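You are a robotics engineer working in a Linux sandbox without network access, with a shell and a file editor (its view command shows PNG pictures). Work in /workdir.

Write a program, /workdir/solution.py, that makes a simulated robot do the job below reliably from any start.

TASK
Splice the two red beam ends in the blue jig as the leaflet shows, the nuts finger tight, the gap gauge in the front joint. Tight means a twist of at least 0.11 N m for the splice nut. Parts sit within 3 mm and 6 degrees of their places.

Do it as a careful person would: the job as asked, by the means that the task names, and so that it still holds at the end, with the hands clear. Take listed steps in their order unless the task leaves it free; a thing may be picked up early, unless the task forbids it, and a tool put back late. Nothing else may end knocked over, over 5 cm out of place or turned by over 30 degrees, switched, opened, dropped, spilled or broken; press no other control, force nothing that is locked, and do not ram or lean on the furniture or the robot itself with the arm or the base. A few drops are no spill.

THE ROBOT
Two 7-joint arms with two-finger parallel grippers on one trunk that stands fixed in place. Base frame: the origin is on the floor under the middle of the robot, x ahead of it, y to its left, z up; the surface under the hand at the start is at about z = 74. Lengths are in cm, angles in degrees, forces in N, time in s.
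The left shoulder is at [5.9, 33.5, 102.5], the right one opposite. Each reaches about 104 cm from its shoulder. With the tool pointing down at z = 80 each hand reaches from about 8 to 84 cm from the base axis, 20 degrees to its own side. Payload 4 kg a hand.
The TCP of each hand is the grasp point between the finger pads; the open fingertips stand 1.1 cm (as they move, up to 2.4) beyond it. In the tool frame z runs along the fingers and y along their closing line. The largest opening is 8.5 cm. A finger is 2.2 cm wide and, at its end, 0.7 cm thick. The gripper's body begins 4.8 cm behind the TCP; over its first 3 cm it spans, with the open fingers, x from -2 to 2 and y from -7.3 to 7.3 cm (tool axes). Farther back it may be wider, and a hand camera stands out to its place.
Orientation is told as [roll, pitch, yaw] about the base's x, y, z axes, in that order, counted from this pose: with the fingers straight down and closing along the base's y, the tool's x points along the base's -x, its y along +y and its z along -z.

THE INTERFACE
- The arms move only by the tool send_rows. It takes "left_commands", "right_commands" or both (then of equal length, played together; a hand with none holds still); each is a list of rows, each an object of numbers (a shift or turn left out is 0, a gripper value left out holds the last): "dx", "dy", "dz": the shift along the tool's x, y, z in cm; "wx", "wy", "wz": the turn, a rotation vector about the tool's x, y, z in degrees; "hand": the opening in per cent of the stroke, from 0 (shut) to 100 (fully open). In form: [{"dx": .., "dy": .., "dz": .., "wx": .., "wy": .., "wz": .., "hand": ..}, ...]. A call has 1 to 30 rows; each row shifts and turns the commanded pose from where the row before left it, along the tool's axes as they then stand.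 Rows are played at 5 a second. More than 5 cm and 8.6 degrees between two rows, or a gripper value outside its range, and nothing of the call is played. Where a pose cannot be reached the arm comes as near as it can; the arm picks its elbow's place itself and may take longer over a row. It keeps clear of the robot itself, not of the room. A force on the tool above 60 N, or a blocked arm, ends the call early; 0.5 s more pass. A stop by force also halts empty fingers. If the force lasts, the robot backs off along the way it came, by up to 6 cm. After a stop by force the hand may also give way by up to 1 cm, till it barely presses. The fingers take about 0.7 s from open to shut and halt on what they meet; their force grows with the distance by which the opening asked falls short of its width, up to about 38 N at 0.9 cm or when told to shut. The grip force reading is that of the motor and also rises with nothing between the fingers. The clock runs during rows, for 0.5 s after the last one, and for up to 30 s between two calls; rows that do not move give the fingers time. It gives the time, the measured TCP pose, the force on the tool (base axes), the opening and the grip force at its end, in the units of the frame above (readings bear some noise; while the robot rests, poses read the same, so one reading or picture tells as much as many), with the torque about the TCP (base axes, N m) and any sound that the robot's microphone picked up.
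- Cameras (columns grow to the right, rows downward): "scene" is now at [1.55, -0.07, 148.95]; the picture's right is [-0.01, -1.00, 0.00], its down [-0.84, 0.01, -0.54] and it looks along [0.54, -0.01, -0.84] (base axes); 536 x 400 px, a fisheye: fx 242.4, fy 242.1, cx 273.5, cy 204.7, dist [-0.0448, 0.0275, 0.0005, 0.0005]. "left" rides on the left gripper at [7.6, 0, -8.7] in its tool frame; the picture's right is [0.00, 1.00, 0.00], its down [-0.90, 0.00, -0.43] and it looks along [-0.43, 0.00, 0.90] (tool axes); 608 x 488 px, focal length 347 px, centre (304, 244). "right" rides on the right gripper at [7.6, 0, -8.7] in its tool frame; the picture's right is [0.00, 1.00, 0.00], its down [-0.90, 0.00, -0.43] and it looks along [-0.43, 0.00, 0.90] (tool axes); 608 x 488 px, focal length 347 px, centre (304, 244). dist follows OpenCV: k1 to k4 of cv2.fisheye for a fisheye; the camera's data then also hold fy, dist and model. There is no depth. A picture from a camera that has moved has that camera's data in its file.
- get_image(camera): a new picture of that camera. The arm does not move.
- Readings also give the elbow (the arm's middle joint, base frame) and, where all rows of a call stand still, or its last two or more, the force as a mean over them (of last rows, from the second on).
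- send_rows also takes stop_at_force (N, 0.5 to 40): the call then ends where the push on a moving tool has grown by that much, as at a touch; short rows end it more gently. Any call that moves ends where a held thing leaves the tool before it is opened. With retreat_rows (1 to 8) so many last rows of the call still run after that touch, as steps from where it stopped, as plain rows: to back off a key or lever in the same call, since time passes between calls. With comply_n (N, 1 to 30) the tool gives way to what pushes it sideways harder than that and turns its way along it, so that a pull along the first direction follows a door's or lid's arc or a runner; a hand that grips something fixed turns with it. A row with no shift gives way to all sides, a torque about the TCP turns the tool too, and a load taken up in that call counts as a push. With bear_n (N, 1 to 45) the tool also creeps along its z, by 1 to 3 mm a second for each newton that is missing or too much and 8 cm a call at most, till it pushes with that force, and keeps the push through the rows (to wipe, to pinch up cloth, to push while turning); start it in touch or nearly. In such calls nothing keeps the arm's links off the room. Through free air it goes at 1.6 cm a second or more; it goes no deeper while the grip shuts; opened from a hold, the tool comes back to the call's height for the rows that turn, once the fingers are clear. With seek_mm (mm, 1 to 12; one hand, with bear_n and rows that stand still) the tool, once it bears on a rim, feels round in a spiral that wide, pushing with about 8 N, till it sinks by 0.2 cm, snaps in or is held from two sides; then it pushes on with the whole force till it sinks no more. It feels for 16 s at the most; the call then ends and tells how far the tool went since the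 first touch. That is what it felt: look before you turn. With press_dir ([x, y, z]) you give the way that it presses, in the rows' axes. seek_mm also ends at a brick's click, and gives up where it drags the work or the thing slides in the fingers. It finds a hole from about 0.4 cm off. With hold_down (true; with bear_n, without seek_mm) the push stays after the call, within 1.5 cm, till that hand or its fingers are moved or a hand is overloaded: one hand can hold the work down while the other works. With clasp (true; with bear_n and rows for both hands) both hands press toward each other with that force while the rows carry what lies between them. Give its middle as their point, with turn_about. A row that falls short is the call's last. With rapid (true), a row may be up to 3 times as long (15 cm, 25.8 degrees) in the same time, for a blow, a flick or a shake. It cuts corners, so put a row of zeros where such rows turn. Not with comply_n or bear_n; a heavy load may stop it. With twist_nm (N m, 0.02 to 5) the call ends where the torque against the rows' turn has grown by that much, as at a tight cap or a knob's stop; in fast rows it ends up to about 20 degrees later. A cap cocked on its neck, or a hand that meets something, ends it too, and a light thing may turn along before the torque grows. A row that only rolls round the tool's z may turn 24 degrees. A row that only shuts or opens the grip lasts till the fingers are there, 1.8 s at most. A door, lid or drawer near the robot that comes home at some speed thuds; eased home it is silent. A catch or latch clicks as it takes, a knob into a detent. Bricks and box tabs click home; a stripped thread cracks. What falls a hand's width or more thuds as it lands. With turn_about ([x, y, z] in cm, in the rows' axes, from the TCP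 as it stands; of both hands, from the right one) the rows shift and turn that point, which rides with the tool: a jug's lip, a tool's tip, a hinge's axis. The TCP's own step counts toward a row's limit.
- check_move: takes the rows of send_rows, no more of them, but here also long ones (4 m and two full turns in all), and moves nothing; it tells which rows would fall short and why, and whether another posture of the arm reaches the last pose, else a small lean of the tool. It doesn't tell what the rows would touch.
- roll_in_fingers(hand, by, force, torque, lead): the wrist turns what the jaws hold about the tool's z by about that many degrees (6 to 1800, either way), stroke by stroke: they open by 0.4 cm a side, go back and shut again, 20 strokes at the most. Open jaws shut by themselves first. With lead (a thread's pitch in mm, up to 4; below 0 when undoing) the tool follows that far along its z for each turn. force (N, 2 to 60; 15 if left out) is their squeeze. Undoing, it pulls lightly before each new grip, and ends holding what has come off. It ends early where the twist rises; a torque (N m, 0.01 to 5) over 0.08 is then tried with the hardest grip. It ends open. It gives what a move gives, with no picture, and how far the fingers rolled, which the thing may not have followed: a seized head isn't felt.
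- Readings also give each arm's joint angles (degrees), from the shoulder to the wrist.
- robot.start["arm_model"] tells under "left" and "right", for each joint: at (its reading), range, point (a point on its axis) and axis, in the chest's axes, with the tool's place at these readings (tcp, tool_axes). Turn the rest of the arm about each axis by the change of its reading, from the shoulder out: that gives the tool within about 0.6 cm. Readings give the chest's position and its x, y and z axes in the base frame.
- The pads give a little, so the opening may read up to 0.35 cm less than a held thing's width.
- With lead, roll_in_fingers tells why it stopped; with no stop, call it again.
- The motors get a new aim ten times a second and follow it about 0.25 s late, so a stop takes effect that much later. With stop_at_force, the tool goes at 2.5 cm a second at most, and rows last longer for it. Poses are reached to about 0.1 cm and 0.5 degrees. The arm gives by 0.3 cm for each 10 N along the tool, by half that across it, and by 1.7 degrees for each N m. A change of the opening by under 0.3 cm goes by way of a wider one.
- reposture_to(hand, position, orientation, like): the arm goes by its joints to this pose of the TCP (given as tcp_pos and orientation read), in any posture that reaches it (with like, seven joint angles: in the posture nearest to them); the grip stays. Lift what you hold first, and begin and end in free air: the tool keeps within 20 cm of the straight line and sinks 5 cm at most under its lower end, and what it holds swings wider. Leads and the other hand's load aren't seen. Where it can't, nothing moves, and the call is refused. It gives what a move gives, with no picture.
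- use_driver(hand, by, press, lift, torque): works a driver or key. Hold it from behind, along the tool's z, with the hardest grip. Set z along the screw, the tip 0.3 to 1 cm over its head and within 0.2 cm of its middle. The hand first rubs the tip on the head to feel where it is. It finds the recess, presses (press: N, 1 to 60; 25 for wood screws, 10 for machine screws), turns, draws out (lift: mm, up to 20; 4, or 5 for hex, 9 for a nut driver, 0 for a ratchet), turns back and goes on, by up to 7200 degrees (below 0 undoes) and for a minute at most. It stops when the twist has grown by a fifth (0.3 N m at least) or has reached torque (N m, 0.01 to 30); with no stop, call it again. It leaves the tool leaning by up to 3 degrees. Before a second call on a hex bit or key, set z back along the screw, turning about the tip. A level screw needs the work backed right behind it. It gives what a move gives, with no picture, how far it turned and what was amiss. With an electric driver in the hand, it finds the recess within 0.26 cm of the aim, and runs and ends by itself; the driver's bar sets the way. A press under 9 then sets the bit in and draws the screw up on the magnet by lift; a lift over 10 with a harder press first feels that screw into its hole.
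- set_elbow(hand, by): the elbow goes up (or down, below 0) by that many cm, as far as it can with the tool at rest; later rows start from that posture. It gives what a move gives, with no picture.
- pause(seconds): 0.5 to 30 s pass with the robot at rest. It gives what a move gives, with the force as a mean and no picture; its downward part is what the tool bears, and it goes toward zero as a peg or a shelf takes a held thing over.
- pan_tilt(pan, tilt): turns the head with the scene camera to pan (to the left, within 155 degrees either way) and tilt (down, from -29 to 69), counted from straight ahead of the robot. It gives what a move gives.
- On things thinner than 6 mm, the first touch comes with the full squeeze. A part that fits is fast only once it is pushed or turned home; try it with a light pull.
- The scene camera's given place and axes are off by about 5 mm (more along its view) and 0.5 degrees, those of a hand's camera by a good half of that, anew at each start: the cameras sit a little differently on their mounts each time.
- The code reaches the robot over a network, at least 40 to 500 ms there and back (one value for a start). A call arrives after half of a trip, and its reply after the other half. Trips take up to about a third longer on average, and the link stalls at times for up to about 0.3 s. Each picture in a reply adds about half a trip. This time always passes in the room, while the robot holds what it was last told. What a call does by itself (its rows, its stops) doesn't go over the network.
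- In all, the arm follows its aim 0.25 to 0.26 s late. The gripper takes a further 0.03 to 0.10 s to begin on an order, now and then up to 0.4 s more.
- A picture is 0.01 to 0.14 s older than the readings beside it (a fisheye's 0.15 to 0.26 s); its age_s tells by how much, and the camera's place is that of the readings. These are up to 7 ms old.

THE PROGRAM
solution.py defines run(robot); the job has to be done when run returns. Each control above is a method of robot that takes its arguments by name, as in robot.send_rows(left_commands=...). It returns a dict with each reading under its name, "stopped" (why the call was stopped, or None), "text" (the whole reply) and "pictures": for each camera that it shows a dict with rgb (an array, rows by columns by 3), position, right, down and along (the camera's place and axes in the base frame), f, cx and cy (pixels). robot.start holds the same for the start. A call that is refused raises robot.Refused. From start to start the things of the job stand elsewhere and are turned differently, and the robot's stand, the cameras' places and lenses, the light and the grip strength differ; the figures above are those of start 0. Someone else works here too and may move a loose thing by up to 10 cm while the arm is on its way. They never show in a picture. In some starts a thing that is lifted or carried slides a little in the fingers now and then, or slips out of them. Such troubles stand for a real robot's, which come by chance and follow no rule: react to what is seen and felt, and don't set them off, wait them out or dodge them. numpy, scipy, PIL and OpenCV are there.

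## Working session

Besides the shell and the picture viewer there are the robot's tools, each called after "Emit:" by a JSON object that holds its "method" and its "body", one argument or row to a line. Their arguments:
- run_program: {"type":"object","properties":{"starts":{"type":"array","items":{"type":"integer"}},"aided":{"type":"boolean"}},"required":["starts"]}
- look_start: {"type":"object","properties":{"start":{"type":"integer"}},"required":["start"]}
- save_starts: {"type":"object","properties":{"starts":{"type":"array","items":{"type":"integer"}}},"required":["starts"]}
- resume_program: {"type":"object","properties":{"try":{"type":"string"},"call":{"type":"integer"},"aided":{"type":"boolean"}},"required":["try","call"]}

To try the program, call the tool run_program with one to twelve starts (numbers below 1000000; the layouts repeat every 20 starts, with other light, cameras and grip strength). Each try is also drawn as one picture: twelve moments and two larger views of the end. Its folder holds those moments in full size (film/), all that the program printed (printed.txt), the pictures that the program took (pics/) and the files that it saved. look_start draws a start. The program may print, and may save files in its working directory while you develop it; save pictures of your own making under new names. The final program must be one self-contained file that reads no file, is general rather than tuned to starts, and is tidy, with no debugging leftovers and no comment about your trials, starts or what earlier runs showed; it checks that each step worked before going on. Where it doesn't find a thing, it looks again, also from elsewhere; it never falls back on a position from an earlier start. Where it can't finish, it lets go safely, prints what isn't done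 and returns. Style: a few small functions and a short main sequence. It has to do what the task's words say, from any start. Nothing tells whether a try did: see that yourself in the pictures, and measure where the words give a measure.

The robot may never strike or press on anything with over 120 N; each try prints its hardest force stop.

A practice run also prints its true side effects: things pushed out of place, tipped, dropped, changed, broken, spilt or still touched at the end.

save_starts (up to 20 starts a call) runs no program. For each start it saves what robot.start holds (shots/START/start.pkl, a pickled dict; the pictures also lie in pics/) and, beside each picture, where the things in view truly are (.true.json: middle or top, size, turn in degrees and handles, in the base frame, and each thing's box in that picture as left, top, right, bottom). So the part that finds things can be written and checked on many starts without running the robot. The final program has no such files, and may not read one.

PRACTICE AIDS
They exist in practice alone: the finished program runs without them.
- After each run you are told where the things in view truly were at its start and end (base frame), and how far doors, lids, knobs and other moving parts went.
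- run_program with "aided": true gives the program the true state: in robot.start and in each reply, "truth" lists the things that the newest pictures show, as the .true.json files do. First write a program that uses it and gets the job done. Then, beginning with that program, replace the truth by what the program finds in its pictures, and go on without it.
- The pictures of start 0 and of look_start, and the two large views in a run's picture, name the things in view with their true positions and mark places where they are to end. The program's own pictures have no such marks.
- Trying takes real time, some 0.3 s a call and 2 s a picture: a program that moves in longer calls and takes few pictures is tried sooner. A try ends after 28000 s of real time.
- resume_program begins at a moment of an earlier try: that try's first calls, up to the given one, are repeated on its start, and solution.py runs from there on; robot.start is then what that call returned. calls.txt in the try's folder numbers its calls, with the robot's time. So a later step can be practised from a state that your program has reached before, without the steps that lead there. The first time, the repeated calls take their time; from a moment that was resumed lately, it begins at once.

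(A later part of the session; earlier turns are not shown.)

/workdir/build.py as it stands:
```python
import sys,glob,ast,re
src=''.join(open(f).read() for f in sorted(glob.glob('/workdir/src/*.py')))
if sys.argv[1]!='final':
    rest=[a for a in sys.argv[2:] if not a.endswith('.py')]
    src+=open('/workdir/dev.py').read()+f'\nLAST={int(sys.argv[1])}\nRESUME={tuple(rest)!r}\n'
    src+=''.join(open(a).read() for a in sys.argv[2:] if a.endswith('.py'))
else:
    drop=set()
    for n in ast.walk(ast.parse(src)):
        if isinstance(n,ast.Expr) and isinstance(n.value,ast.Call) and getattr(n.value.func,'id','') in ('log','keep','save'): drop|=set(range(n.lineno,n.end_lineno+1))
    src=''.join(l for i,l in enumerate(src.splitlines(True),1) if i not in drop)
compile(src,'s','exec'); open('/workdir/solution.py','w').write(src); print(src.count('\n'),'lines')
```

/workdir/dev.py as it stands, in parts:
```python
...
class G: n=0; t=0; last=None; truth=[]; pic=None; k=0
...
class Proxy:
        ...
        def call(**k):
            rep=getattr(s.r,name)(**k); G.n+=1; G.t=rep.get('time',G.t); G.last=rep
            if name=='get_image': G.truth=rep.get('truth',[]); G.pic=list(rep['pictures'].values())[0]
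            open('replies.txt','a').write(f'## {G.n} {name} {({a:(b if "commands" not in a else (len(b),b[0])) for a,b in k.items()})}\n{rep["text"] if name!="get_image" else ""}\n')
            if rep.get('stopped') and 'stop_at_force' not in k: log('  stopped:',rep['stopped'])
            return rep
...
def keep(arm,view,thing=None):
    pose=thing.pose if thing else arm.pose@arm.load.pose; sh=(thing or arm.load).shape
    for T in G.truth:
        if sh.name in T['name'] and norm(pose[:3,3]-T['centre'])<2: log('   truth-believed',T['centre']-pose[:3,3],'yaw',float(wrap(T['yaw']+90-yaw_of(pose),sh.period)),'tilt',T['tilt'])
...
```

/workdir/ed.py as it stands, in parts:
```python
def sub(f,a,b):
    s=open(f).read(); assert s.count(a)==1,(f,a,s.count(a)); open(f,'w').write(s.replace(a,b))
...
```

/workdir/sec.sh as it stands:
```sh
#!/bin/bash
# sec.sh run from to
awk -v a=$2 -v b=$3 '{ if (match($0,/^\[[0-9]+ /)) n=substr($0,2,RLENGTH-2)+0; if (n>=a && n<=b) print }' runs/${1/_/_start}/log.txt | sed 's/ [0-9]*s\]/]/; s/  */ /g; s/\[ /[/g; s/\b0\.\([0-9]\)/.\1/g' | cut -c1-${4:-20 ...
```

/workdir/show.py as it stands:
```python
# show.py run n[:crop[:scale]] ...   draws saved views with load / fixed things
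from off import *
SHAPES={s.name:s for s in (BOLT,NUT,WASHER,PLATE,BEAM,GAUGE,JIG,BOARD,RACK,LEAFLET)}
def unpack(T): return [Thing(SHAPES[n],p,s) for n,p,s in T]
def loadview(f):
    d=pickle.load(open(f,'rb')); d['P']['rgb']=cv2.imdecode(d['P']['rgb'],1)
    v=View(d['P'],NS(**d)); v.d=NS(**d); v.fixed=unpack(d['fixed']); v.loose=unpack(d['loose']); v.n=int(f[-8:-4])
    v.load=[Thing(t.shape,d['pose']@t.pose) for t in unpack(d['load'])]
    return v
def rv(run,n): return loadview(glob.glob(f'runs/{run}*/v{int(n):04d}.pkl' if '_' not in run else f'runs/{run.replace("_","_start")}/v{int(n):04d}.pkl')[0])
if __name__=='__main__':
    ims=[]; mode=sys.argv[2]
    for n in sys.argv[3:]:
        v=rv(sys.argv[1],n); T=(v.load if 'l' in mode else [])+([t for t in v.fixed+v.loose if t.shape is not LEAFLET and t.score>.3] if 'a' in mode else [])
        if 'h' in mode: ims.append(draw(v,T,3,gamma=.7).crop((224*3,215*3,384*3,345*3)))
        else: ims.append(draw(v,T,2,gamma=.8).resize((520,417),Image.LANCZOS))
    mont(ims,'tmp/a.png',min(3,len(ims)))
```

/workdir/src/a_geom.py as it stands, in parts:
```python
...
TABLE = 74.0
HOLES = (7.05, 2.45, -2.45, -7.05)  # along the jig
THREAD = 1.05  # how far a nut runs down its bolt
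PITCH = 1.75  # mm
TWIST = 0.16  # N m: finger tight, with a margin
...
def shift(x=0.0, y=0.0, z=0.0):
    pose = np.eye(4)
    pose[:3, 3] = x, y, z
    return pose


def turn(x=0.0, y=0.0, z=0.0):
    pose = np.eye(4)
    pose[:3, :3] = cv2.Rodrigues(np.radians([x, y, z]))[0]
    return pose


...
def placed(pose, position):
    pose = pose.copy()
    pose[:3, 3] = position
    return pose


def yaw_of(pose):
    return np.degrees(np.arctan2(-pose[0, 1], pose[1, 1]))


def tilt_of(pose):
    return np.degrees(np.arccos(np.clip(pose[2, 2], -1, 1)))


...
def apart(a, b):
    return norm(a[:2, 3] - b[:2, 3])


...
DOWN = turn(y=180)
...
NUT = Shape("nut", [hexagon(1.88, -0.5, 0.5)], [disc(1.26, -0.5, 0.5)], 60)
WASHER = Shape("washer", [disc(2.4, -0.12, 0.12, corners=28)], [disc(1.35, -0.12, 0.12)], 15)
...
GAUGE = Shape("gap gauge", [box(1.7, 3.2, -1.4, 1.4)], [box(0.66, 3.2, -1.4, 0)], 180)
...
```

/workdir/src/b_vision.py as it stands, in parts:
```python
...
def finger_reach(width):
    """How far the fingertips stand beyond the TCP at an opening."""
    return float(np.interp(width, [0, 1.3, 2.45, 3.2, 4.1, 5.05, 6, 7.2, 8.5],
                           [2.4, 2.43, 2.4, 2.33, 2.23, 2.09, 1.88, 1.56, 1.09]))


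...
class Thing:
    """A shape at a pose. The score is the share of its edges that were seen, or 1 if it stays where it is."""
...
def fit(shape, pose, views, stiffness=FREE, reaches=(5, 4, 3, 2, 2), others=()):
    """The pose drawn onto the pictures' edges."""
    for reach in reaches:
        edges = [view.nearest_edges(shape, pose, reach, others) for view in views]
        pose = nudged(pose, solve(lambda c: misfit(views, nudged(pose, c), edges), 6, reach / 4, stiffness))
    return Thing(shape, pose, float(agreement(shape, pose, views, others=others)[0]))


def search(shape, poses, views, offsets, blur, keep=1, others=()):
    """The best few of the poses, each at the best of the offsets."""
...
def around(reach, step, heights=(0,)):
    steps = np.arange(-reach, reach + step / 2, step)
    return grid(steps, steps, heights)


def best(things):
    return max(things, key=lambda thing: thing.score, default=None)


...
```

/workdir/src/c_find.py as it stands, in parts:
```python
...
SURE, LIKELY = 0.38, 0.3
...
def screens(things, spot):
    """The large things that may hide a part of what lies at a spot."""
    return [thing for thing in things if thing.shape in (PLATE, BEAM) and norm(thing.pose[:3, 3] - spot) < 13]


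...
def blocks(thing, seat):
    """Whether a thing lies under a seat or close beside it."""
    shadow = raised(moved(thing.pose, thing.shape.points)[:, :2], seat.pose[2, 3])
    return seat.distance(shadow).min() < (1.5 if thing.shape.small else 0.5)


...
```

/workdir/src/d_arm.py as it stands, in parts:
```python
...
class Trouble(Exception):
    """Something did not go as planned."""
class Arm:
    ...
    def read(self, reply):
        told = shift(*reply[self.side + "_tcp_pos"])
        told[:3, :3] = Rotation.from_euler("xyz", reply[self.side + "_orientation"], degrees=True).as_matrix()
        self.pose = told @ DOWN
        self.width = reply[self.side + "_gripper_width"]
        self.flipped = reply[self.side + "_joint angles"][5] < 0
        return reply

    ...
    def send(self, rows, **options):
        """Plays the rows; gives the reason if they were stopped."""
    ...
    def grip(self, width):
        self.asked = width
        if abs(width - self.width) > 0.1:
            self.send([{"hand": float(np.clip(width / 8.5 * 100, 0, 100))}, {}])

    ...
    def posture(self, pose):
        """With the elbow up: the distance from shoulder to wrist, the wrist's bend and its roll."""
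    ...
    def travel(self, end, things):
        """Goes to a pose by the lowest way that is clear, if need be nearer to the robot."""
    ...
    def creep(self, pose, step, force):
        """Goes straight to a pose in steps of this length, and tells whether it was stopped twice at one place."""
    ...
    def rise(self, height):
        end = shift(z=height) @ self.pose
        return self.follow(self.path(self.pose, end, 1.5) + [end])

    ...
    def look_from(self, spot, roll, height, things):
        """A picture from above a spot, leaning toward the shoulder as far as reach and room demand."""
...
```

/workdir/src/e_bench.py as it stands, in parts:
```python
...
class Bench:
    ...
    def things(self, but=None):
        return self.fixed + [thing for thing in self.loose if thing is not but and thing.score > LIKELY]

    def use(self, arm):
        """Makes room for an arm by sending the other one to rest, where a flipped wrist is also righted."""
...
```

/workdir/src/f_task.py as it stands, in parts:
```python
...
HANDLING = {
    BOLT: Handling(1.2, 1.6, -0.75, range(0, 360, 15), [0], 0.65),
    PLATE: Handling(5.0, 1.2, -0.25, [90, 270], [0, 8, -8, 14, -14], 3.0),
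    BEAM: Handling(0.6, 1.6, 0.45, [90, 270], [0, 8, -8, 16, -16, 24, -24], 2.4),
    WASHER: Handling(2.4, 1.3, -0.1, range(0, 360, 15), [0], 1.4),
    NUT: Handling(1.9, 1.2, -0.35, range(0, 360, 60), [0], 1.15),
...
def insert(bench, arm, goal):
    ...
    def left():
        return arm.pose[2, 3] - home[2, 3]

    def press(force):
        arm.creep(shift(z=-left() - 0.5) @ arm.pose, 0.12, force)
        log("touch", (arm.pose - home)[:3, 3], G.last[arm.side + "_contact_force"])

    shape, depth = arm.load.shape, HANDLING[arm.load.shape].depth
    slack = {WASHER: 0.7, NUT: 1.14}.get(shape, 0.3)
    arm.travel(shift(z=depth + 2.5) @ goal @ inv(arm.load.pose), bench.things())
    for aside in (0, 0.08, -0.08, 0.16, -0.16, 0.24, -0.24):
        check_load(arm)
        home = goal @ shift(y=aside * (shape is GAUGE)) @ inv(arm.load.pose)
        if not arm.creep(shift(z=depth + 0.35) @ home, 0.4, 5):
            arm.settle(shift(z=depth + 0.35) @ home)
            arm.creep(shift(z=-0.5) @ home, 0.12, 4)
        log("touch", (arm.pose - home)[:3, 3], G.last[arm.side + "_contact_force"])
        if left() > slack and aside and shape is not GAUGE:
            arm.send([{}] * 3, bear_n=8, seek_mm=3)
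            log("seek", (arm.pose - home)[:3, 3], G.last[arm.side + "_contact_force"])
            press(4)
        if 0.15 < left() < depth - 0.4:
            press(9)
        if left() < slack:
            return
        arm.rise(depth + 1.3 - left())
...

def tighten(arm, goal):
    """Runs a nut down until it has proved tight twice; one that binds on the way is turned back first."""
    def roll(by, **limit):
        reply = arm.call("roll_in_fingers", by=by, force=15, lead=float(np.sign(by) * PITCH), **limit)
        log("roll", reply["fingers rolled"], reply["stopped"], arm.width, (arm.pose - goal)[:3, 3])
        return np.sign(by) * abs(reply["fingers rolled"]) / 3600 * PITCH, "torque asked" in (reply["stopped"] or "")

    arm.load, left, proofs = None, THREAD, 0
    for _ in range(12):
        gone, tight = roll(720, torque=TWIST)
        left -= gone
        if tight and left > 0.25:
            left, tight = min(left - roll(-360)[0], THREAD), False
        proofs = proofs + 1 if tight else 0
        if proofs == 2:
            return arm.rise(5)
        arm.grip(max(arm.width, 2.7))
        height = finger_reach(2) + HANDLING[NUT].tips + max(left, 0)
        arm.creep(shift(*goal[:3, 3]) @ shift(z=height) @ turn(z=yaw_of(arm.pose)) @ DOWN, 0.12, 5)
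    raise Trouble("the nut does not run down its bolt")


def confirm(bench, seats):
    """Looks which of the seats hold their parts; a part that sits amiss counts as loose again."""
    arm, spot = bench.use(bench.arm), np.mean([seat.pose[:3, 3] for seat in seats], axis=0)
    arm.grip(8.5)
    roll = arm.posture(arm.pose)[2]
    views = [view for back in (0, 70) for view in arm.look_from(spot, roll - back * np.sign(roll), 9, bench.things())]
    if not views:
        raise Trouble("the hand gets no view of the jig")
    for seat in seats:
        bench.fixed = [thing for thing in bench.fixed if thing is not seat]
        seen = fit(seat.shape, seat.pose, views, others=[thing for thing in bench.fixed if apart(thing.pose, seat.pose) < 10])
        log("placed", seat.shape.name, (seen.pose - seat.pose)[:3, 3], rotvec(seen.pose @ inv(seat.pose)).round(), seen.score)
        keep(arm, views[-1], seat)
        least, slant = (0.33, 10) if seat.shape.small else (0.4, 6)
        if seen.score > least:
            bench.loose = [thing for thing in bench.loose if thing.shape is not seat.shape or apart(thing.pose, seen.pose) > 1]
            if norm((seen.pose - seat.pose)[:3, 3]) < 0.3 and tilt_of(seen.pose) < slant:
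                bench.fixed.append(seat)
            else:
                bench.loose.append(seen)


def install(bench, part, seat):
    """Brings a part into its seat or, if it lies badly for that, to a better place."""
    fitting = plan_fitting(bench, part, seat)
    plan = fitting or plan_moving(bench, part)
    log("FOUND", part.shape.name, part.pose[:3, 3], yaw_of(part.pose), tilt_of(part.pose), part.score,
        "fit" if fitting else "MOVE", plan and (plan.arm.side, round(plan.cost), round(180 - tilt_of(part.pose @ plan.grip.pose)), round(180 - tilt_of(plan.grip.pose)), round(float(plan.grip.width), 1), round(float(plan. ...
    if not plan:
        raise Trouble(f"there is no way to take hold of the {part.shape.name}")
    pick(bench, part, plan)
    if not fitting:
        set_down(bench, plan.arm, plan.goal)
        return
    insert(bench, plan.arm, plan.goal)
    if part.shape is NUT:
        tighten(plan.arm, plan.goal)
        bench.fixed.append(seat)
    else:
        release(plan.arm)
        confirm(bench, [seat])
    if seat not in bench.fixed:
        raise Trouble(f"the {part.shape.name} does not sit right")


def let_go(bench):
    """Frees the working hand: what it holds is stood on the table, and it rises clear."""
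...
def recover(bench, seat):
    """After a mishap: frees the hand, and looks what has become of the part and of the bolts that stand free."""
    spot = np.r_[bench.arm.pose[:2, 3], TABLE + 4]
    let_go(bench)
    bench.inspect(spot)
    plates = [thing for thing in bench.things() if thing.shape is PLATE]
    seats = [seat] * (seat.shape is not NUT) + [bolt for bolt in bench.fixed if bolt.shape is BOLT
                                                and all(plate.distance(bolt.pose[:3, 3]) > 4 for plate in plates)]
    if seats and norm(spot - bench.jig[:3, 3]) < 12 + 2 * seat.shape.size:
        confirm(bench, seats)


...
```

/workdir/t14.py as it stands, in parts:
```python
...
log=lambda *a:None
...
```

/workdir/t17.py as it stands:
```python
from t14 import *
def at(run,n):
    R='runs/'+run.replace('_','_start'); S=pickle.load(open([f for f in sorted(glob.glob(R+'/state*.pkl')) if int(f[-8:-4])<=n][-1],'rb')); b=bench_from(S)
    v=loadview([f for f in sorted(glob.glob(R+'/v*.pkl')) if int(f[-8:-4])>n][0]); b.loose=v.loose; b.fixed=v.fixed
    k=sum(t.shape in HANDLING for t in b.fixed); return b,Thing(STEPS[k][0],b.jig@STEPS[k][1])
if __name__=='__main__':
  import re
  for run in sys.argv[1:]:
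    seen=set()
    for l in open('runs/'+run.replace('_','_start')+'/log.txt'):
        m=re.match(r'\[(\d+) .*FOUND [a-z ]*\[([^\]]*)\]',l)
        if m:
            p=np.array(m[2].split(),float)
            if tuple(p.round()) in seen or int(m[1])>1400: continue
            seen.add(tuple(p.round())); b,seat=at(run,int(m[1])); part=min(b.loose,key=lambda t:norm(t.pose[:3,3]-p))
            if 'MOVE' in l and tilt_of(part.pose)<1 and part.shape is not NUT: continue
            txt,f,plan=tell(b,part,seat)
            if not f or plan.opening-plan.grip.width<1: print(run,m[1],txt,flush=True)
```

View /workdir/tmp/a.png

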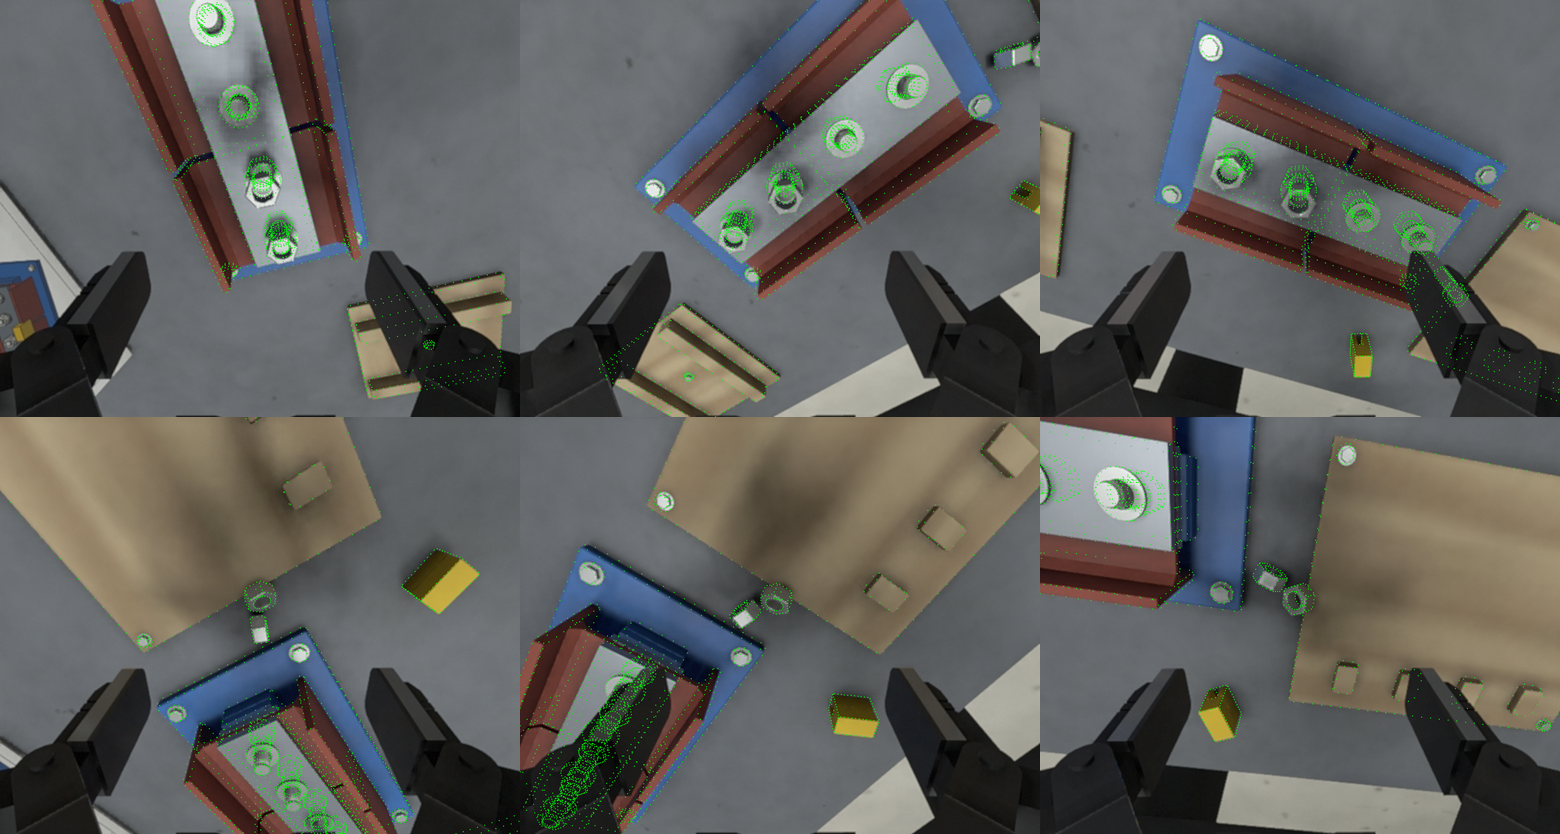

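```bash
cd /workdir && export OMP_NUM_THREADS=1 OPENBLAS_NUM_THREADS=1; cat > t21.py <<'E'
import glob,re,numpy as np
first=[];
for f in sorted(glob.glob('runs/01[3-9]*/log.txt')+glob.glob('runs/020*/log.txt')):
    cur=None; seq=[]
    def flush():
        if seq:
            first.append(seq[0][1])
            if len(seq)>1: print(f[5:-8],seq)
    for l in open(f):
        if 'FOUND' in l: flush(); seq=[]; cur='FOUND nut' in l
        m=re.match(r'\[(\d+) .*\] (touch|seek) \[([^\]]*)\]',l)
        if cur and m: seq.append((m[2][0]+m[1],float(m[3].split()[2])))
        if cur and 'TROUBLE' in l and seq: seq.append(('T',l[20:60]))
    flush()
first=np.array(first); print(len(first),np.percentile(first,[0,1,5,25,50,75,95,99,100]))
E
python t21.py; python - <<'E'
from t17 import *
b,seat=at('020_20',923)
for t in b.loose: print(t.shape.name,t.pose[:3,3].round(2),round(t.score,2),blocks(t,seat))
E
cat t14.py | head -40
```

```text
016_start36 [('t431', 0.25), ('t433', 0.25), ('T', 'he nut does not run down its bolt [65.  ')]
016_start36 [('t519', 0.25), ('t521', 0.24), ('T', 'the nut does not run down its bolt [64.9')]
020_start20 [('t880', 1.2), ('T', 'the nut slipped out of the fingers [60. ')]
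020_start20 [('t974', 2.0), ('t979', 2.01), ('s980', 1.94), ('t983', 1.95), ('t988', 1.93), ('s989', 1.88), ('t991', 1.9), ('t1003', 1.86), ('s1004', 1.82), ('t1006', 1.82), ('t1018', 0.94)]
95 [0.25  0.25  1.017 1.04  1.05  1.07  1.083 1.248 2.   ]
gap gauge [ 43.94 -11.65  75.4 ] 0.6 False
nut [ 54.61 -16.45  74.97] 0.48 False
nut [ 55.86 -14.32  75.03] 0.46 False
nut [55.65  5.95 79.  ] 0.23 False
from show import *
import lay
cv2.setNumThreads(1)
log=lambda *a:None
def bench_from(S):
    b=Bench(NS(start={**pickle.load(open('shots/0/start.pkl','rb')),**S['start']})); b.jig=S['jig']; b.fixed=unpack(S['fixed']); b.loose=unpack(S['loose']); b.arm=b.arms[S['arm']]
    for a,d in zip(b.arms,S['arms']): a.__dict__.update(d)
    return b
def tell(b,part,seat):
    t=time.time(); f=plan_fitting(b,part,seat); plan=f or plan_moving(b,part)
    return (f"{part.shape.name} {part.pose[:3,3]} tilt {tilt_of(part.pose):.0f} {'fit' if f else 'MOVE'} "+(f"{plan.arm.side} cost {plan.cost:.0f} lean {180-tilt_of(part.pose@plan.grip.pose):.0f} slant {180-tilt_of(plan.grip.pose):.0f} yaw {yaw_of(part.pose@plan.grip.pose):.0f} w {plan.grip.width:.1f}/{plan.opening:.1f} at {inv(plan.grip.pose)[:3,3]} rest {tilt_of(plan.goal):.0f}" if plan else 'NONE')+f' {time.time()-t:.0f}s'),f,plan
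if __name__=='__main__':
  for r in (0,4,17):
    R=f'runs/011_start{r}'; S=pickle.load(open(max(glob.glob(R+'/state*.pkl'),key=lambda f:int(f.split('state')[1][:-4])),'rb')); b=bench_from(S)
    v=loadview(sorted(glob.glob(R+'/v*.pkl'))[-1]); b.loose=v.loose
    for p in b.loose:
        if p.shape is NUT and p.score>.3: print(r,'%.2f'%p.score,tell(b,p,Thing(NUT,b.jig@STEPS[15][1]))[0])
```

```bash
cd /workdir && export OMP_NUM_THREADS=1 OPENBLAS_NUM_THREADS=1; rm -rf old/src4; cp -r src old/src4; cat ed.py; cat dev.py | head -90; python - <<'E'
from ed import *
sub(C,'(1.5 if thing.shape.small else 0.5)','(1.5 if thing.shape.small or seat.shape.small else 0.5)')
sub(F,'slack = {WASHER: 0.7, NUT: 1.14}.get(shape, 0.3)','slack = {WASHER: 0.7, NUT: THREAD + 0.3}.get(shape, 0.3)')
sub(F,'if left() > slack and aside and shape is not GAUGE:','if left() > slack and aside and shape is not GAUGE or shape is NUT and depth - 0.01 < left() < slack:')
s=open(F).read()
a=s.index('def tighten('); b=s.index('    for seat in seats:\n        bench.fixed = [')
s=s[:a]+'''def tighten(bench, seat, left):
    """Runs a nut down what is left of its way until it has proved tight twice; one that binds is turned back first."""
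    def roll(by, **limit):
        reply = arm.call("roll_in_fingers", by=by, force=15, lead=float(np.sign(by) * PITCH), **limit)
        log("roll", reply["fingers rolled"], reply["stopped"], arm.width, (arm.pose - seat.pose)[:3, 3])
        return np.sign(by) * abs(reply["fingers rolled"]) / 3600 * PITCH, "torque asked" in (reply["stopped"] or "")

    arm, proofs = bench.arm, 0
    for _ in range(12):
        if not arm.load:
            arm.grip(max(arm.width, 2.7))
            height = finger_reach(2) + HANDLING[NUT].tips + max(left, 0)
            arm.creep(shift(*seat.pose[:3, 3]) @ shift(z=height) @ turn(z=yaw_of(arm.pose)) @ DOWN, 0.12, 5)
        arm.load = None
        gone, tight = roll(720, torque=TWIST)
        left -= gone
        if tight and left > 0.25:
            left, tight = min(left - roll(-360)[0], THREAD), False
        proofs = proofs + 1 if tight else 0
        if proofs == 2:
            bench.fixed.append(seat)
            arm.rise(5)
            return
    raise Trouble("the nut does not run down its bolt")


def close_views(bench, spot):
    """Pictures of a spot on the jig from two sides."""
    arm = bench.use(bench.arm)
    arm.grip(8.5)
    roll = arm.posture(arm.pose)[2]
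    views = [view for back in (0, 70) for view in arm.look_from(spot, roll - back * np.sign(roll), 9, bench.things())]
    if not views:
        raise Trouble("the hand gets no view of the jig")
    return views


def finish_nut(bench, seat, hand):
    """Goes on tightening a nut if it has stayed on its bolt; the hand comes back turned as it was."""
    spot = seat.pose[:3, 3]
    views, heights = close_views(bench, spot), np.arange(0, THREAD + 0.2, 0.1)
    poses = search(NUT, [seat.pose @ turn(z=a) for a in range(0, 60, 10)], views, around(0.2, 0.1, heights), 1.3, 3)
    seen = best(fit(NUT, pose, views, others=screens(bench.fixed, spot)) for pose in poses)
    log("on the bolt", (seen.pose - seat.pose)[:3, 3], tilt_of(seen.pose), seen.score)
    if seen.score > SURE and apart(seen.pose, seat.pose) < 0.3 and tilt_of(seen.pose) < 10:
        bench.loose = [thing for thing in bench.loose if apart(thing.pose, seat.pose) > 1]
        bench.arm.travel(placed(hand, spot + [0, 0, 7]), bench.things())
        bench.arm.grip(3.1)
        tighten(bench, seat, min(seen.pose[2, 3] - spot[2], THREAD))


def confirm(bench, seats):
    """Looks which of the seats hold their parts; a part that sits amiss counts as loose again."""
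    views = close_views(bench, np.mean([seat.pose[:3, 3] for seat in seats], axis=0))
'''+s[b:]
open(F,'w').write(s)
sub(F,'keep(arm, views[-1], seat)','keep(bench.arm, views[-1], seat)')
sub(F,'''        tighten(plan.arm, plan.goal)
        bench.fixed.append(seat)
''','''        tighten(bench, seat, THREAD)
''')
sub(F,'''    spot = np.r_[bench.arm.pose[:2, 3], TABLE + 4]
    let_go(bench)
''','''    hand, spot = bench.arm.pose, np.r_[bench.arm.pose[:2, 3], TABLE + 4]
    let_go(bench)
    if seat.shape is NUT and apart(hand, seat.pose) < 1.5:
        finish_nut(bench, seat, hand)
''')
E
cat > t22.py <<'E'
from t17 import *
def test(run,ns,y):
    b,_=at(run,ns[0]); seat=Thing(NUT,b.jig@shift(0,y,5.35)); spot=seat.pose[:3,3]; views=[rv(run,n) for n in ns]
    poses = search(NUT, [seat.pose @ turn(z=a) for a in range(0, 60, 10)], views, around(0.2, 0.1, np.arange(0, THREAD + 0.2, 0.1)), 1.3, 3)
    seen = best(fit(NUT, pose, views, others=screens(b.fixed, spot)) for pose in poses)
    print(run,ns,y,(seen.pose - seat.pose)[:3, 3].round(2), round(tilt_of(seen.pose)), round(seen.score,2))
for ns in ([914,917],[917,920],[887,890],[890,893]):
    for y in HOLES[:3]: test('020_20',ns,y)
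import re
for f in sorted(glob.glob('runs/019*/log.txt')):
    run=f[5:-8].replace('_start','_'); k=0
    for l in open(f):
        m=re.match(r'\[(\d+) .*placed washer \[([^\]]*)\].* (\S+)$',l)
        if m and float(m[3])>.4 and k<2:
            try: test(run,[int(m[1])-3,int(m[1])],HOLES[k])
            except Exception as e: pass
            k+=1
E
python t22.py
```

```text
def sub(f,a,b):
    s=open(f).read(); assert s.count(a)==1,(f,a,s.count(a)); open(f,'w').write(s.replace(a,b))
def tail(f,a,b):
    s=open(f).read(); open(f,'w').write(s[:s.index(a)]+b)
def swap(f,a,z,b):
    s=open(f).read(); i=s.index(a); j=s.index(z,i+1); open(f,'w').write(s[:i]+b+s[j:])
A,B,C,D,E,F=['/workdir/src/'+n+'.py' for n in ('a_geom','b_vision','c_find','d_arm','e_bench','f_task')]


# ================= DEV
import pickle,glob,time,traceback,sys
np.set_printoptions(suppress=True,precision=2,linewidth=200)
SHAPES={s.name:s for s in (BOLT,NUT,WASHER,PLATE,BEAM,GAUGE,JIG,BOARD,RACK,LEAFLET)}
class G: n=0; t=0; last=None; truth=[]; pic=None; k=0
def log(*a):
    s=' '.join('%.2f'%x if isinstance(x,(float,np.floating)) else str(x) for x in a)
    open('log.txt','a').write(f'[{G.n} {G.t:.0f}s] {s}\n')
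class Proxy:
    def __init__(s,r): s.r=r; s.start=r.start; s.Refused=r.Refused
    def __getattr__(s,name):
        def call(**k):
            rep=getattr(s.r,name)(**k); G.n+=1; G.t=rep.get('time',G.t); G.last=rep
            if name=='get_image': G.truth=rep.get('truth',[]); G.pic=list(rep['pictures'].values())[0]
            open('replies.txt','a').write(f'## {G.n} {name} {({a:(b if "commands" not in a else (len(b),b[0])) for a,b in k.items()})}\n{rep["text"] if name!="get_image" else ""}\n')
            if rep.get('stopped') and 'stop_at_force' not in k: log('  stopped:',rep['stopped'])
            return rep
        return call
def pack(T): return [(t.shape.name,t.pose,t.score) for t in T]
def unpack(T): return [Thing(SHAPES[n],p,s) for n,p,s in T]
_look=Arm.look
def look(arm):
    v=_look(arm); v.n=G.n
    P=dict(G.pic); P['rgb']=cv2.imencode('.png',P['rgb'])[1]
    pickle.dump(dict(P=P,side=arm.side,mount=arm.mount,pose=arm.pose,width=arm.width,truth=G.truth,by=[f.name for f in traceback.extract_stack()[-6:-1]],
        load=pack([arm.load] if arm.load else []),fixed=pack(G.b.fixed),loose=pack(G.b.loose)),open(f'v{G.n:04d}.pkl','wb'))
    return v
Arm.look=look
def keep(arm,view,thing=None):
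    pose=thing.pose if thing else arm.pose@arm.load.pose; sh=(thing or arm.load).shape
    for T in G.truth:
        if sh.name in T['name'] and norm(pose[:3,3]-T['centre'])<2: log('   truth-believed',T['centre']-pose[:3,3],'yaw',float(wrap(T['yaw']+90-yaw_of(pose),sh.period)),'tilt',T['tilt'])
def save(b):
    pickle.dump(dict(n=G.n,jig=b.jig,fixed=pack(b.fixed),loose=pack(b.loose),arm=b.arms.index(b.arm),
        arms=[dict(mount=a.mount,pose=a.pose,width=a.width) for a in b.arms],start=b.robot.start),open(f'state{G.n:04d}.pkl','wb'))
    k=sum(t.shape in HANDLING for t in b.fixed); log('=== STATE',k,'cpu %.0f'%time.process_time(),'wall %.0f'%(time.time()-G.t0))
    if k>=LAST: raise StopIteration
_find_jig,_survey,_run=Bench.find_jig,Bench.survey,run
def find_jig(b):
    G.b=b
    if not RESUME: return _find_jig(b)
    S=G.S; G.n=S['n']; b.jig=S['jig']; b.fixed=unpack(S['fixed']); b.loose=unpack(S['loose']); b.arm=b.arms[S['arm']]
    for a,d in zip(b.arms,S['arms']): a.__dict__.update(d)
    Thing.__eq__=lambda a,c: a is c or isinstance(c,Thing) and a.shape is c.shape and a.score==c.score==1 and norm(a.pose-c.pose)<.1
def survey(b,*a):
    if a or not RESUME: _survey(b,*a)
    log('SURVEY',a,' '.join(f'{t.shape.name[:4]}{t.score*100:.0f}' for t in b.fixed+b.loose if .25<t.score and (t.score<1 or not a)))
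    if not a and not RESUME: log('jig',b.jig[:2,3],yaw_of(b.jig)); save(b)
Bench.find_jig,Bench.survey=find_jig,survey
def run(robot):
    robot=Proxy(robot); G.t0=time.time(); cv2.setNumThreads(1)
    if RESUME:
        G.S=pickle.load(open(f'/workdir/runs/{RESUME[0]}/state{int(RESUME[1]):04d}.pkl','rb')); robot.start=G.S['start']
    try: _run(robot); log('END')
    except StopIteration: pass
    except Exception: log(traceback.format_exc()); print(traceback.format_exc()[-400:])Traceback (most recent call last):
  File "/workdir/t22.py", line 8, in <module>
    for y in HOLES[:3]: test('020_20',ns,y)
                        ~~~~^^^^^^^^^^^^^^^
  File "/workdir/t22.py", line 3, in test
    b,_=at(run,ns[0]); seat=Thing(NUT,b.jig@shift(0,y,5.35)); spot=seat.pose[:3,3]; views=[rv(run,n) for n in ns]
                                                                                           ~~^^^^^^^
  File "/workdir/show.py", line 10, in rv
    def rv(run,n): return loadview(glob.glob(f'runs/{run}*/v{int(n):04d}.pkl' if '_' not in run else f'runs/{run.replace("_","_start")}/v{int(n):04d}.pkl')[0])
                                   ~~~~~~~~~~~~~~~~~~~~~~~~~~~~~~~~~~~~~~~~~~~~~~~~~~~~~~~~~~~~~~~~~~~~~~~~~~~~~~~~~~~~~~~~~~~~~~~~~~~~~~~~~~~~~~~~~~~~~~~~^^^
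IndexError: list index out of range
```

```bash
cd /workdir && export OMP_NUM_THREADS=1 OPENBLAS_NUM_THREADS=1; ls runs/020_start20 | grep "v08[89]\|v09[012]" | tr '\n' ' '; sed -i 's/(\[914,917\],\[917,920\],\[887,890\],\[890,893\])/([917,920],[920,923],[887,890],[890,893])/' t22.py; python t22.py
```

```text
v0887.pkl v0890.pkl v0893.pkl v0896.pkl v0899.pkl v0902.pkl v0905.pkl v0917.pkl v0920.pkl v0923.pkl v0926.pkl v0929.pkl 020_20 [917, 920] 7.05 [-0.05  0.    0.63] 1 0.43
020_20 [917, 920] 2.45 [-0.03 -0.    1.01] 2 0.43
020_20 [917, 920] -2.45 [-0.16 -0.11  0.26] 4 0.28
020_20 [920, 923] 7.05 [-0.09  0.03  0.59] 5 0.5
020_20 [920, 923] 2.45 [-0.08 -0.    0.96] 3 0.48
020_20 [920, 923] -2.45 [0.2  0.03 0.26] 10 0.22
020_20 [887, 890] 7.05 [-0.03  0.02  0.59] 3 0.4
020_20 [887, 890] 2.45 [-0.05  0.    0.92] 4 0.43
020_20 [887, 890] -2.45 [ 0.06 -0.08 -0.31] 6 0.27
020_20 [890, 893] 7.05 [-0.06  0.03  0.54] 3 0.49
020_20 [890, 893] 2.45 [-0.06 -0.02  0.9 ] 3 0.5
020_20 [890, 893] -2.45 [0.2  0.02 0.17] 8 0.22
019_22 [494, 497] 7.05 [ 0.24 -0.27  0.11] 7 0.19
019_22 [575, 578] 2.45 [0.2  0.05 0.28] 5 0.24
019_25 [538, 541] 7.05 [ 0.11 -0.16 -0.23] 11 0.2
019_25 [581, 584] 2.45 [ 0.08  0.22 -0.22] 12 0.2
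019_26 [428, 431] 7.05 [ 0.11  0.03 -0.3 ] 5 0.19
019_26 [465, 468] 2.45 [ 0.09  0.24 -0.  ] 7 0.16
019_29 [436, 439] 7.05 [ 0.12  0.19 -0.04] 10 0.19
019_29 [475, 478] 2.45 [-0.02  0.22 -0.28] 22 0.18
019_30 [558, 561] 7.05 [ 0.07  0.2  -0.17] 13 0.16
019_30 [598, 601] 2.45 [ 0.06  0.19 -0.23] 14 0.19
019_31 [473, 476] 7.05 [ 0.2  -0.31  0.13] 12 0.19
019_31 [548, 551] 2.45 [ 0.27 -0.31  0.14] 10 0.2
019_35 [680, 683] 7.05 [ 0.05  0.19 -0.1 ] 12 0.2
019_35 [720, 723] 2.45 [0.25 0.27 0.33] 3 0.19
019_38 [571, 574] 7.05 [-0.05 -0.19 -0.21] 9 0.21
019_38 [618, 621] 2.45 [ 0.02 -0.12 -0.3 ] 13 0.22
019_48 [600, 603] 7.05 [ 0.05  0.14 -0.38] 14 0.22
019_48 [646, 649] 2.45 [ 0.04  0.18 -0.06] 4 0.17
019_5 [502, 505] 7.05 [-0.02 -0.19 -0.23] 9 0.21
019_5 [545, 548] 2.45 [-0.02  0.19 -0.21] 8 0.18
019_53 [575, 578] 7.05 [ 0.2   0.05 -0.26] 11 0.19
019_53 [617, 620] 2.45 [ 0.    0.19 -0.2 ] 8 0.21
```

```bash
cd /workdir && python - <<'E'
from ed import *
sub(F,'if seen.score > SURE and apart(seen.pose, seat.pose) < 0.3','if seen.score > 0.33 and apart(seen.pose, seat.pose) < 0.3')
E
grep "STATE 12" runs/019_start26/log.txt; tail -3 runs/019_start26/calls.txt
cat > inj2.py <<'E'

_insert=insert
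G.did=set()
def insert(bench,arm,goal):
    k=sum(t.shape in HANDLING for t in G.b.fixed)
    if k==14 and k not in G.did:
        G.did.add(k); log('INJECT slide'); return _insert(bench,arm,shift(z=-0.14)@goal)
    _insert(bench,arm,goal)
    if k==12 and k not in G.did:
        G.did.add(k); log('INJECT pull off'); arm.rise(1.3); arm.send([{}]); log('still held',arm.width); raise Trouble('x')
    if k==13 and k not in G.did:
        G.did.add(k); log('INJECT half'); arm.load=None; arm.call("roll_in_fingers",by=1000,force=15,lead=PITCH,torque=TWIST); raise Trouble('y')
E
```

```text
[549 819s] === STATE 12 cpu 32 wall 1195
862 2021.5 s send_rows
863 2024.9 s send_rows
864 2026.3 s reposture_to
```

```bash
cd /workdir && python build.py 99 019_start26 549 inj2.py
```

```text
1356 lines
```

Emit:
{"method": "resume_program", "body": {
  "try": "019_start26",
  "call": 549,
  "aided": true
}}

```text
start 26: the program ran to its end; ended at 2324 s after 489 calls; force stops 0; side effects: none; picture: runs/021_start26/film.png
truly, at the start (base frame, cm): splice bolt middle [40.0, -10.4, 75.9], turned 115.0 degrees; splice washer middle [43.8, -26.0, 75.7], turned -90.0 degrees; splice bolt middle [36.3, -34.8, 75.9], turned 110.0 degrees; splice washer middle [43.8, -31.0, 75.7], turned -90.0 degrees; splice bolt middle [66.6, -33.9, 75.9], turned -84.0 degrees; splice washer middle [48.6, -38.4, 74.9], turned -85.0 degrees; splice bolt middle [46.0, -9.8, 75.9], turned 175.0 degrees; splice washer middle [43.8, -41.0, 75.7], turned -90.0 degrees; cover plate middle [39.0, 22.0, 76.3], turned -90.0 degrees; beam end middle [60.8, 35.0, 76.7], turned -162.0 degrees; cover plate middle [48.0, 22.0, 76.3], turned -90.0 degrees; beam end middle [59.7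, 15.7, 76.7], turned -117.0 degrees; gap gauge middle [43.4, -3.0, 75.4], turned -112.0 degrees; splice nut middle [44.4, -19.6, 74.5], turned 25.0 degrees; splice nut middle [51.3, -26.1, 75.3], turned -92.0 degrees; splice nut middle [53.0, -33.4, 75.3], turned -46.0 degrees
truly, at the end (base frame, cm): splice bolt middle [55.0, -2.6, 78.1], turned 85.0 degrees; splice washer middle [55.0, -2.6, 78.7], turned 25.0 degrees; splice bolt middle [55.0, 2.1, 78.1], turned 145.0 degrees; splice washer middle [55.0, 2.0, 78.7], turned 49.0 degrees; splice bolt middle [55.0, -7.4, 78.1], turned -95.0 degrees; splice washer middle [55.0, -7.5, 78.7], turned -60.0 degrees; splice bolt middle [55.0, -12.0, 78.1], turned 146.0 degrees; splice washer middle [55.0, -12.1, 78.7], turned 35.0 degrees; beam end middle [55.0, -0.3, 77.8], turned 90.0 degrees; cover plate middle [55.0, -5.1, 78.3], turned 90.0 degrees; beam end middle [55.0, -9.7, 77.8], turned 90.0 degrees; gap gauge middle [50.2, -5.0, 80.5], turned 90.0 degrees; splice nut middle [55.0, 2.1, 79.3], turned 13.0 degrees; splice nut middle [55.0, -7.4, 79.3], turned -106.0 degrees; splice nut middle [55.0, -2.6, 79.3], turned -44.0 degrees; splice nut middle [55.0, -12.0, 79.3], turned 74.0 degrees
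Mishap: x.
Mishap: the fingers missed the nut.
Mishap: y.
Mishap: the gap gauge does not go into its place.
The splice is complete.
```

```bash
cd /workdir && ./sec.sh 021_26 549 1100 125 | grep -v "truth-bel\|last look\|down \[" | sed 's/the commanded pose.*//' | cut -c1-125 | head -120
```

```text
[549] SURVEY () jig100 leaf100 boar100 rack100 bolt100 bolt100 bolt100 bolt100 cove100 beam100 beam100 cove100 wash100 wash10
[558] FOUND nut [51.33 -26.07 75.3 ] 58.05 .00 .52 fit ('right', -33, 0, 0, 1.9, 3.1)
[566] gripped 1.90 [-.4, .2, .3]
[570] in hand 1.90 kept [0. -.02 -0. ] .43 slid [-.02 -.01 0. ] [-0. -4. -0.] .44
[573] touch [.01 .03 1.04] [-.4, -.5, -.4]
[573] INJECT pull off
[575] still held 1.90
[575] TROUBLE x [55.07 2.02 83.65]
[578] in hand 1.90 kept [.01 0. 0. ] .44 slid [.01 0. 0. ] [-0. -0. -1.] .44
[593] on the bolt [-.08 .13 -.22] 8.91 .23
[602] === STATE 12 cpu 2 wall 93
[611] FOUND nut [39.12 4.05 74.5 ] 29.22 .00 .51 fit ('right', -33, 0, 0, 1.9, 3.1)
[620] gripped .00 [-.9, -.7, -.8]
[620] TROUBLE the fingers missed the nut [39.1 4.03 76.59]
[632] === STATE 12 cpu 3 wall 136
[641] FOUND nut [44.43 -19.54 74.5 ] 55.25 .00 .55 fit ('right', -27, 0, 0, 1.9, 3.1)
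[649] gripped 1.89 [.0, -.2, .2]
[653] in hand 1.89 kept [-.08 -.02 -0. ] .49 slid [-0. -.02 -.1 ] [0. -0. -1.] .48
[659] touch [0. .03 1.04] [-.8, -.4, .3]
[660] roll 720.00 None 2.93 [-.02 .06 2.68]
[662] roll 720.00 None 2.93 [-.12 .04 2.48]
[664] roll 720.00 None 2.93 [-.02 .02 2.18]
[666] stopped: the twist at the wrist rose to the torque asked for
[666] roll 11.00 the twist at the wrist rose to the torque asked for 2.93 [.03 -.09 2.11]
[668] stopped: the twist at the wrist rose to the torque asked for
[668] roll 1.00 the twist at the wrist rose to the torque asked for 2.93 [-.02 .07 2.09]
[669] === STATE 13 cpu 4 wall 754
[679] FOUND nut [52.97 -33.43 75.3 ] 44.33 .00 .54 fit ('right', -33, 0, 0, 1.9, 3.1)
[687] gripped 1.92 [-.1, .3, .9]
[691] in hand 1.92 kept [.02 -.02 -0. ] .56 slid [.02 -.02 -0. ] [0. -0. 1.] .56
[696] touch [.06 -.02 1.06] [-.8, .0, .1]
[696] INJECT half
[697] TROUBLE y [54.99 -2.52 82.21]
[707] on the bolt [.01 -.02 .59] 1.45 .55
[712] roll 720.00 None 2.91 [.01 .01 2.26]
[714] stopped: the twist at the wrist rose to the torque asked for
[714] roll 630.00 the twist at the wrist rose to the torque asked for 2.91 [.01 .01 1.95]
[716] stopped: the twist at the wrist rose to the torque asked for
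[716] roll 2.00 the twist at the wrist rose to the torque asked for 2.91 [0. -0. 2.09]
[727] === STATE 14 cpu 6 wall 1256
[736] FOUND nut [34.86 -2.32 74.5 ] 41.66 .00 .51 fit ('right', -33, 0, 0, 1.9, 3.1)
[743] gripped 1.89 [-.3, -.7, -.2]
[744] INJECT slide
[747] in hand 1.89 kept [.01 -.02 0. ] .57 slid [.01 -.02 0. ] [0. -0. -0.] .57
[754] touch [.03 -.02 1.22] [.3, 1.0, -.1]
[755] seek [-.02 -.03 1.19] [2.9, -2.0, 8.6]
[757] touch [-.02 -.02 1.2 ] [-.4, .1, .4]
[758] roll 720.00 None 2.91 [-.12 .09 2.9 ]
[760] roll 720.00 None 2.91 [-.03 .05 2.51]
[762] roll 720.00 None 2.91 [.01 -0. 2.19]
[764] stopped: the twist at the wrist rose to the torque asked for
[764] roll 2.00 the twist at the wrist rose to the torque asked for 2.91 [-0. -.01 2.1 ]
[766] stopped: the twist at the wrist rose to the torque asked for
[766] roll 1.00 the twist at the wrist rose to the torque asked for 2.91 [-.01 -0. 2.16]
[767] === STATE 15 cpu 7 wall 1909
[777] FOUND nut [44.84 -45.98 74.88] -7.46 89.11 .45 MOVE ('right', 36, 0, 89, 2.2, 3.4)
[785] gripped 2.19 [-.7, -.1, .1]
[790] in hand 2.19 kept [0. -.01 0. ] .41 slid [0. -.01 0. ] [-0. 0. -1.] .41
[796] === STATE 15 cpu 35 wall 1999
[806] FOUND nut [39.06 4.13 74.98] 135.60 88.48 .39 MOVE ('right', -7, 36, 52, 2.2, 3.4)
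[817] gripped 2.19 [.2, .2, .2]
[821] in hand 2.19 kept [.01 -.01 0. ] .52 slid [.01 -.01 0. ] [0. -0. 2.] .52
[827] === STATE 15 cpu 78 wall 2104
[838] FOUND nut [41.44 6.85 74.5 ] 31.43 .00 .52 fit ('left', -33, 0, 0, 1.9, 3.1)
[849] gripped 1.90 [.1, .2, -.1]
[853] in hand 1.90 kept [-.08 .01 -0. ] .55 slid [-0. 0. -.1] [0. -0. 0.] .56
[857] touch [-.02 -.02 1.04] [-.3, .1, 1.2]
[858] roll 720.00 None 2.92 [-0. -.05 2.85]
[860] roll 720.00 None 2.92 [-0. -.01 2.4 ]
[862] roll 720.00 None 2.92 [-.06 -.01 2.08]
[864] stopped: the twist at the wrist rose to the torque asked for
[864] roll 2.00 the twist at the wrist rose to the torque asked for 2.92 [.03 .06 2.11]
[866] stopped: the twist at the wrist rose to the torque asked for
[866] roll 1.00 the twist at the wrist rose to the torque asked for 2.92 [-.01 .05 2.01]
[867] === STATE 16 cpu 80 wall 2661
[877] FOUND gap gauge [43.34 -2.99 75.4 ] -21.47 .00 .59 fit ('left', -39, 0, 0, 1.7, 2.9)
[888] gripped 1.66 [.4, -.1, -1.1]
[892] in hand 1.66 kept [-.01 .05 0. ] .34 slid [-0. .05 0. ] [-0. -8. -3.] .38
[895] touch [.04 -.01 1.32] [.1, -.6, .1]
[898] in hand 1.66 kept [-.02 -.14 0. ] .36 slid [-.02 -.14 0. ] [0. -0. 5.] .36
[905] touch [.06 .07 1.09] [1.2, .3, .6]
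[908] in hand 1.66 kept [.02 .1 0. ] .36 slid [-.02 .05 -0. ] [0. 4. -1.] .38
[913] touch [-.02 -.07 1.09] [-.4, .1, 1.0]
[916] in hand 1.66 kept [-.01 .01 0. ] .33 slid [.01 -.03 -.1 ] [-0. 0. 1.] .31
[920] touch [-.06 -.01 1.12] [1.2, .7, 1.3]
[923] in hand 1.66 kept [-.02 -.07 0. ] .41 slid [-0. .02 -.1 ] [-0. 0. -1.] .35
[927] touch [.01 .05 1.11] [.6, .0, .8]
[930] in hand 1.66 kept [.01 .01 0. ] .35 slid [.01 .01 0. ] [0. 0. -1.] .35
[933] touch [.01 .04 1.12] [-.7, .5, 2.0]
[936] in hand 1.66 kept [0. -.01 0. ] .38 slid [0. -.01 0. ] [0. 0. 0.] .38
[940] touch [.04 -.06 1.08] [-.3, .6, .3]
[941] TROUBLE the gap gauge does not go into its place [50.28 -5.28 85.44]
[944] in hand 1.66 kept [.02 -.06 0. ] .42 slid [-.07 .03 .1 ] [0. -0. -1.] .45
[968] placed gap gauge [-.34 .14 -1.51] [1. -9. -0.] .02
[968] === STATE 16 cpu 81 wall 2849
[977] FOUND gap gauge [41.39 1.01 75.4 ] -41.77 .00 .61 fit ('left', -39, 0, 0, 1.7, 2.9)
[984] gripped 1.72 [-.1, .2, .0]
[988] in hand 1.66 kept [-.05 .01 0. ] .40 slid [-.05 .01 0. ] [-0. 0. -0.] .40
[993] touch [-.03 -.07 1.1 ] [.0, .6, -.4]
[996] in hand 1.66 kept [-0. -.02 0. ] .35 slid [-.06 -.01 .1 ] [-0. 0. 0.] .40
[1000] touch [.02 .06 1.01] [-.2, .3, .3]
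[1003] in hand 1.66 kept [0. .02 0. ] .41 slid [0. .02 0. ] [-0. 0. -1.] .41
[1006] touch [-.03 .04 1.1 ] [.8, -.4, .3]
[1009] in hand 1.66 kept [-.01 .01 0. ] .38 slid [-.06 .04 .1 ] [-0. 0. -2.] .45
[1014] touch [-.02 .02 1.08] [-.3, .1, .5]
[1017] in hand 1.66 kept [0. -.04 0. ] .42 slid [-.02 .02 .1 ] [-0. -4. -1.] .31
[1025] touch [-.04 -.07 -.03] [2.0, -1.0, 1.3]
[1035] placed gap gauge [-.04 0. .04] [0. 0. 0.] .60
[1035] === STATE 17 cpu 82 wall 3022
[1038] END
```

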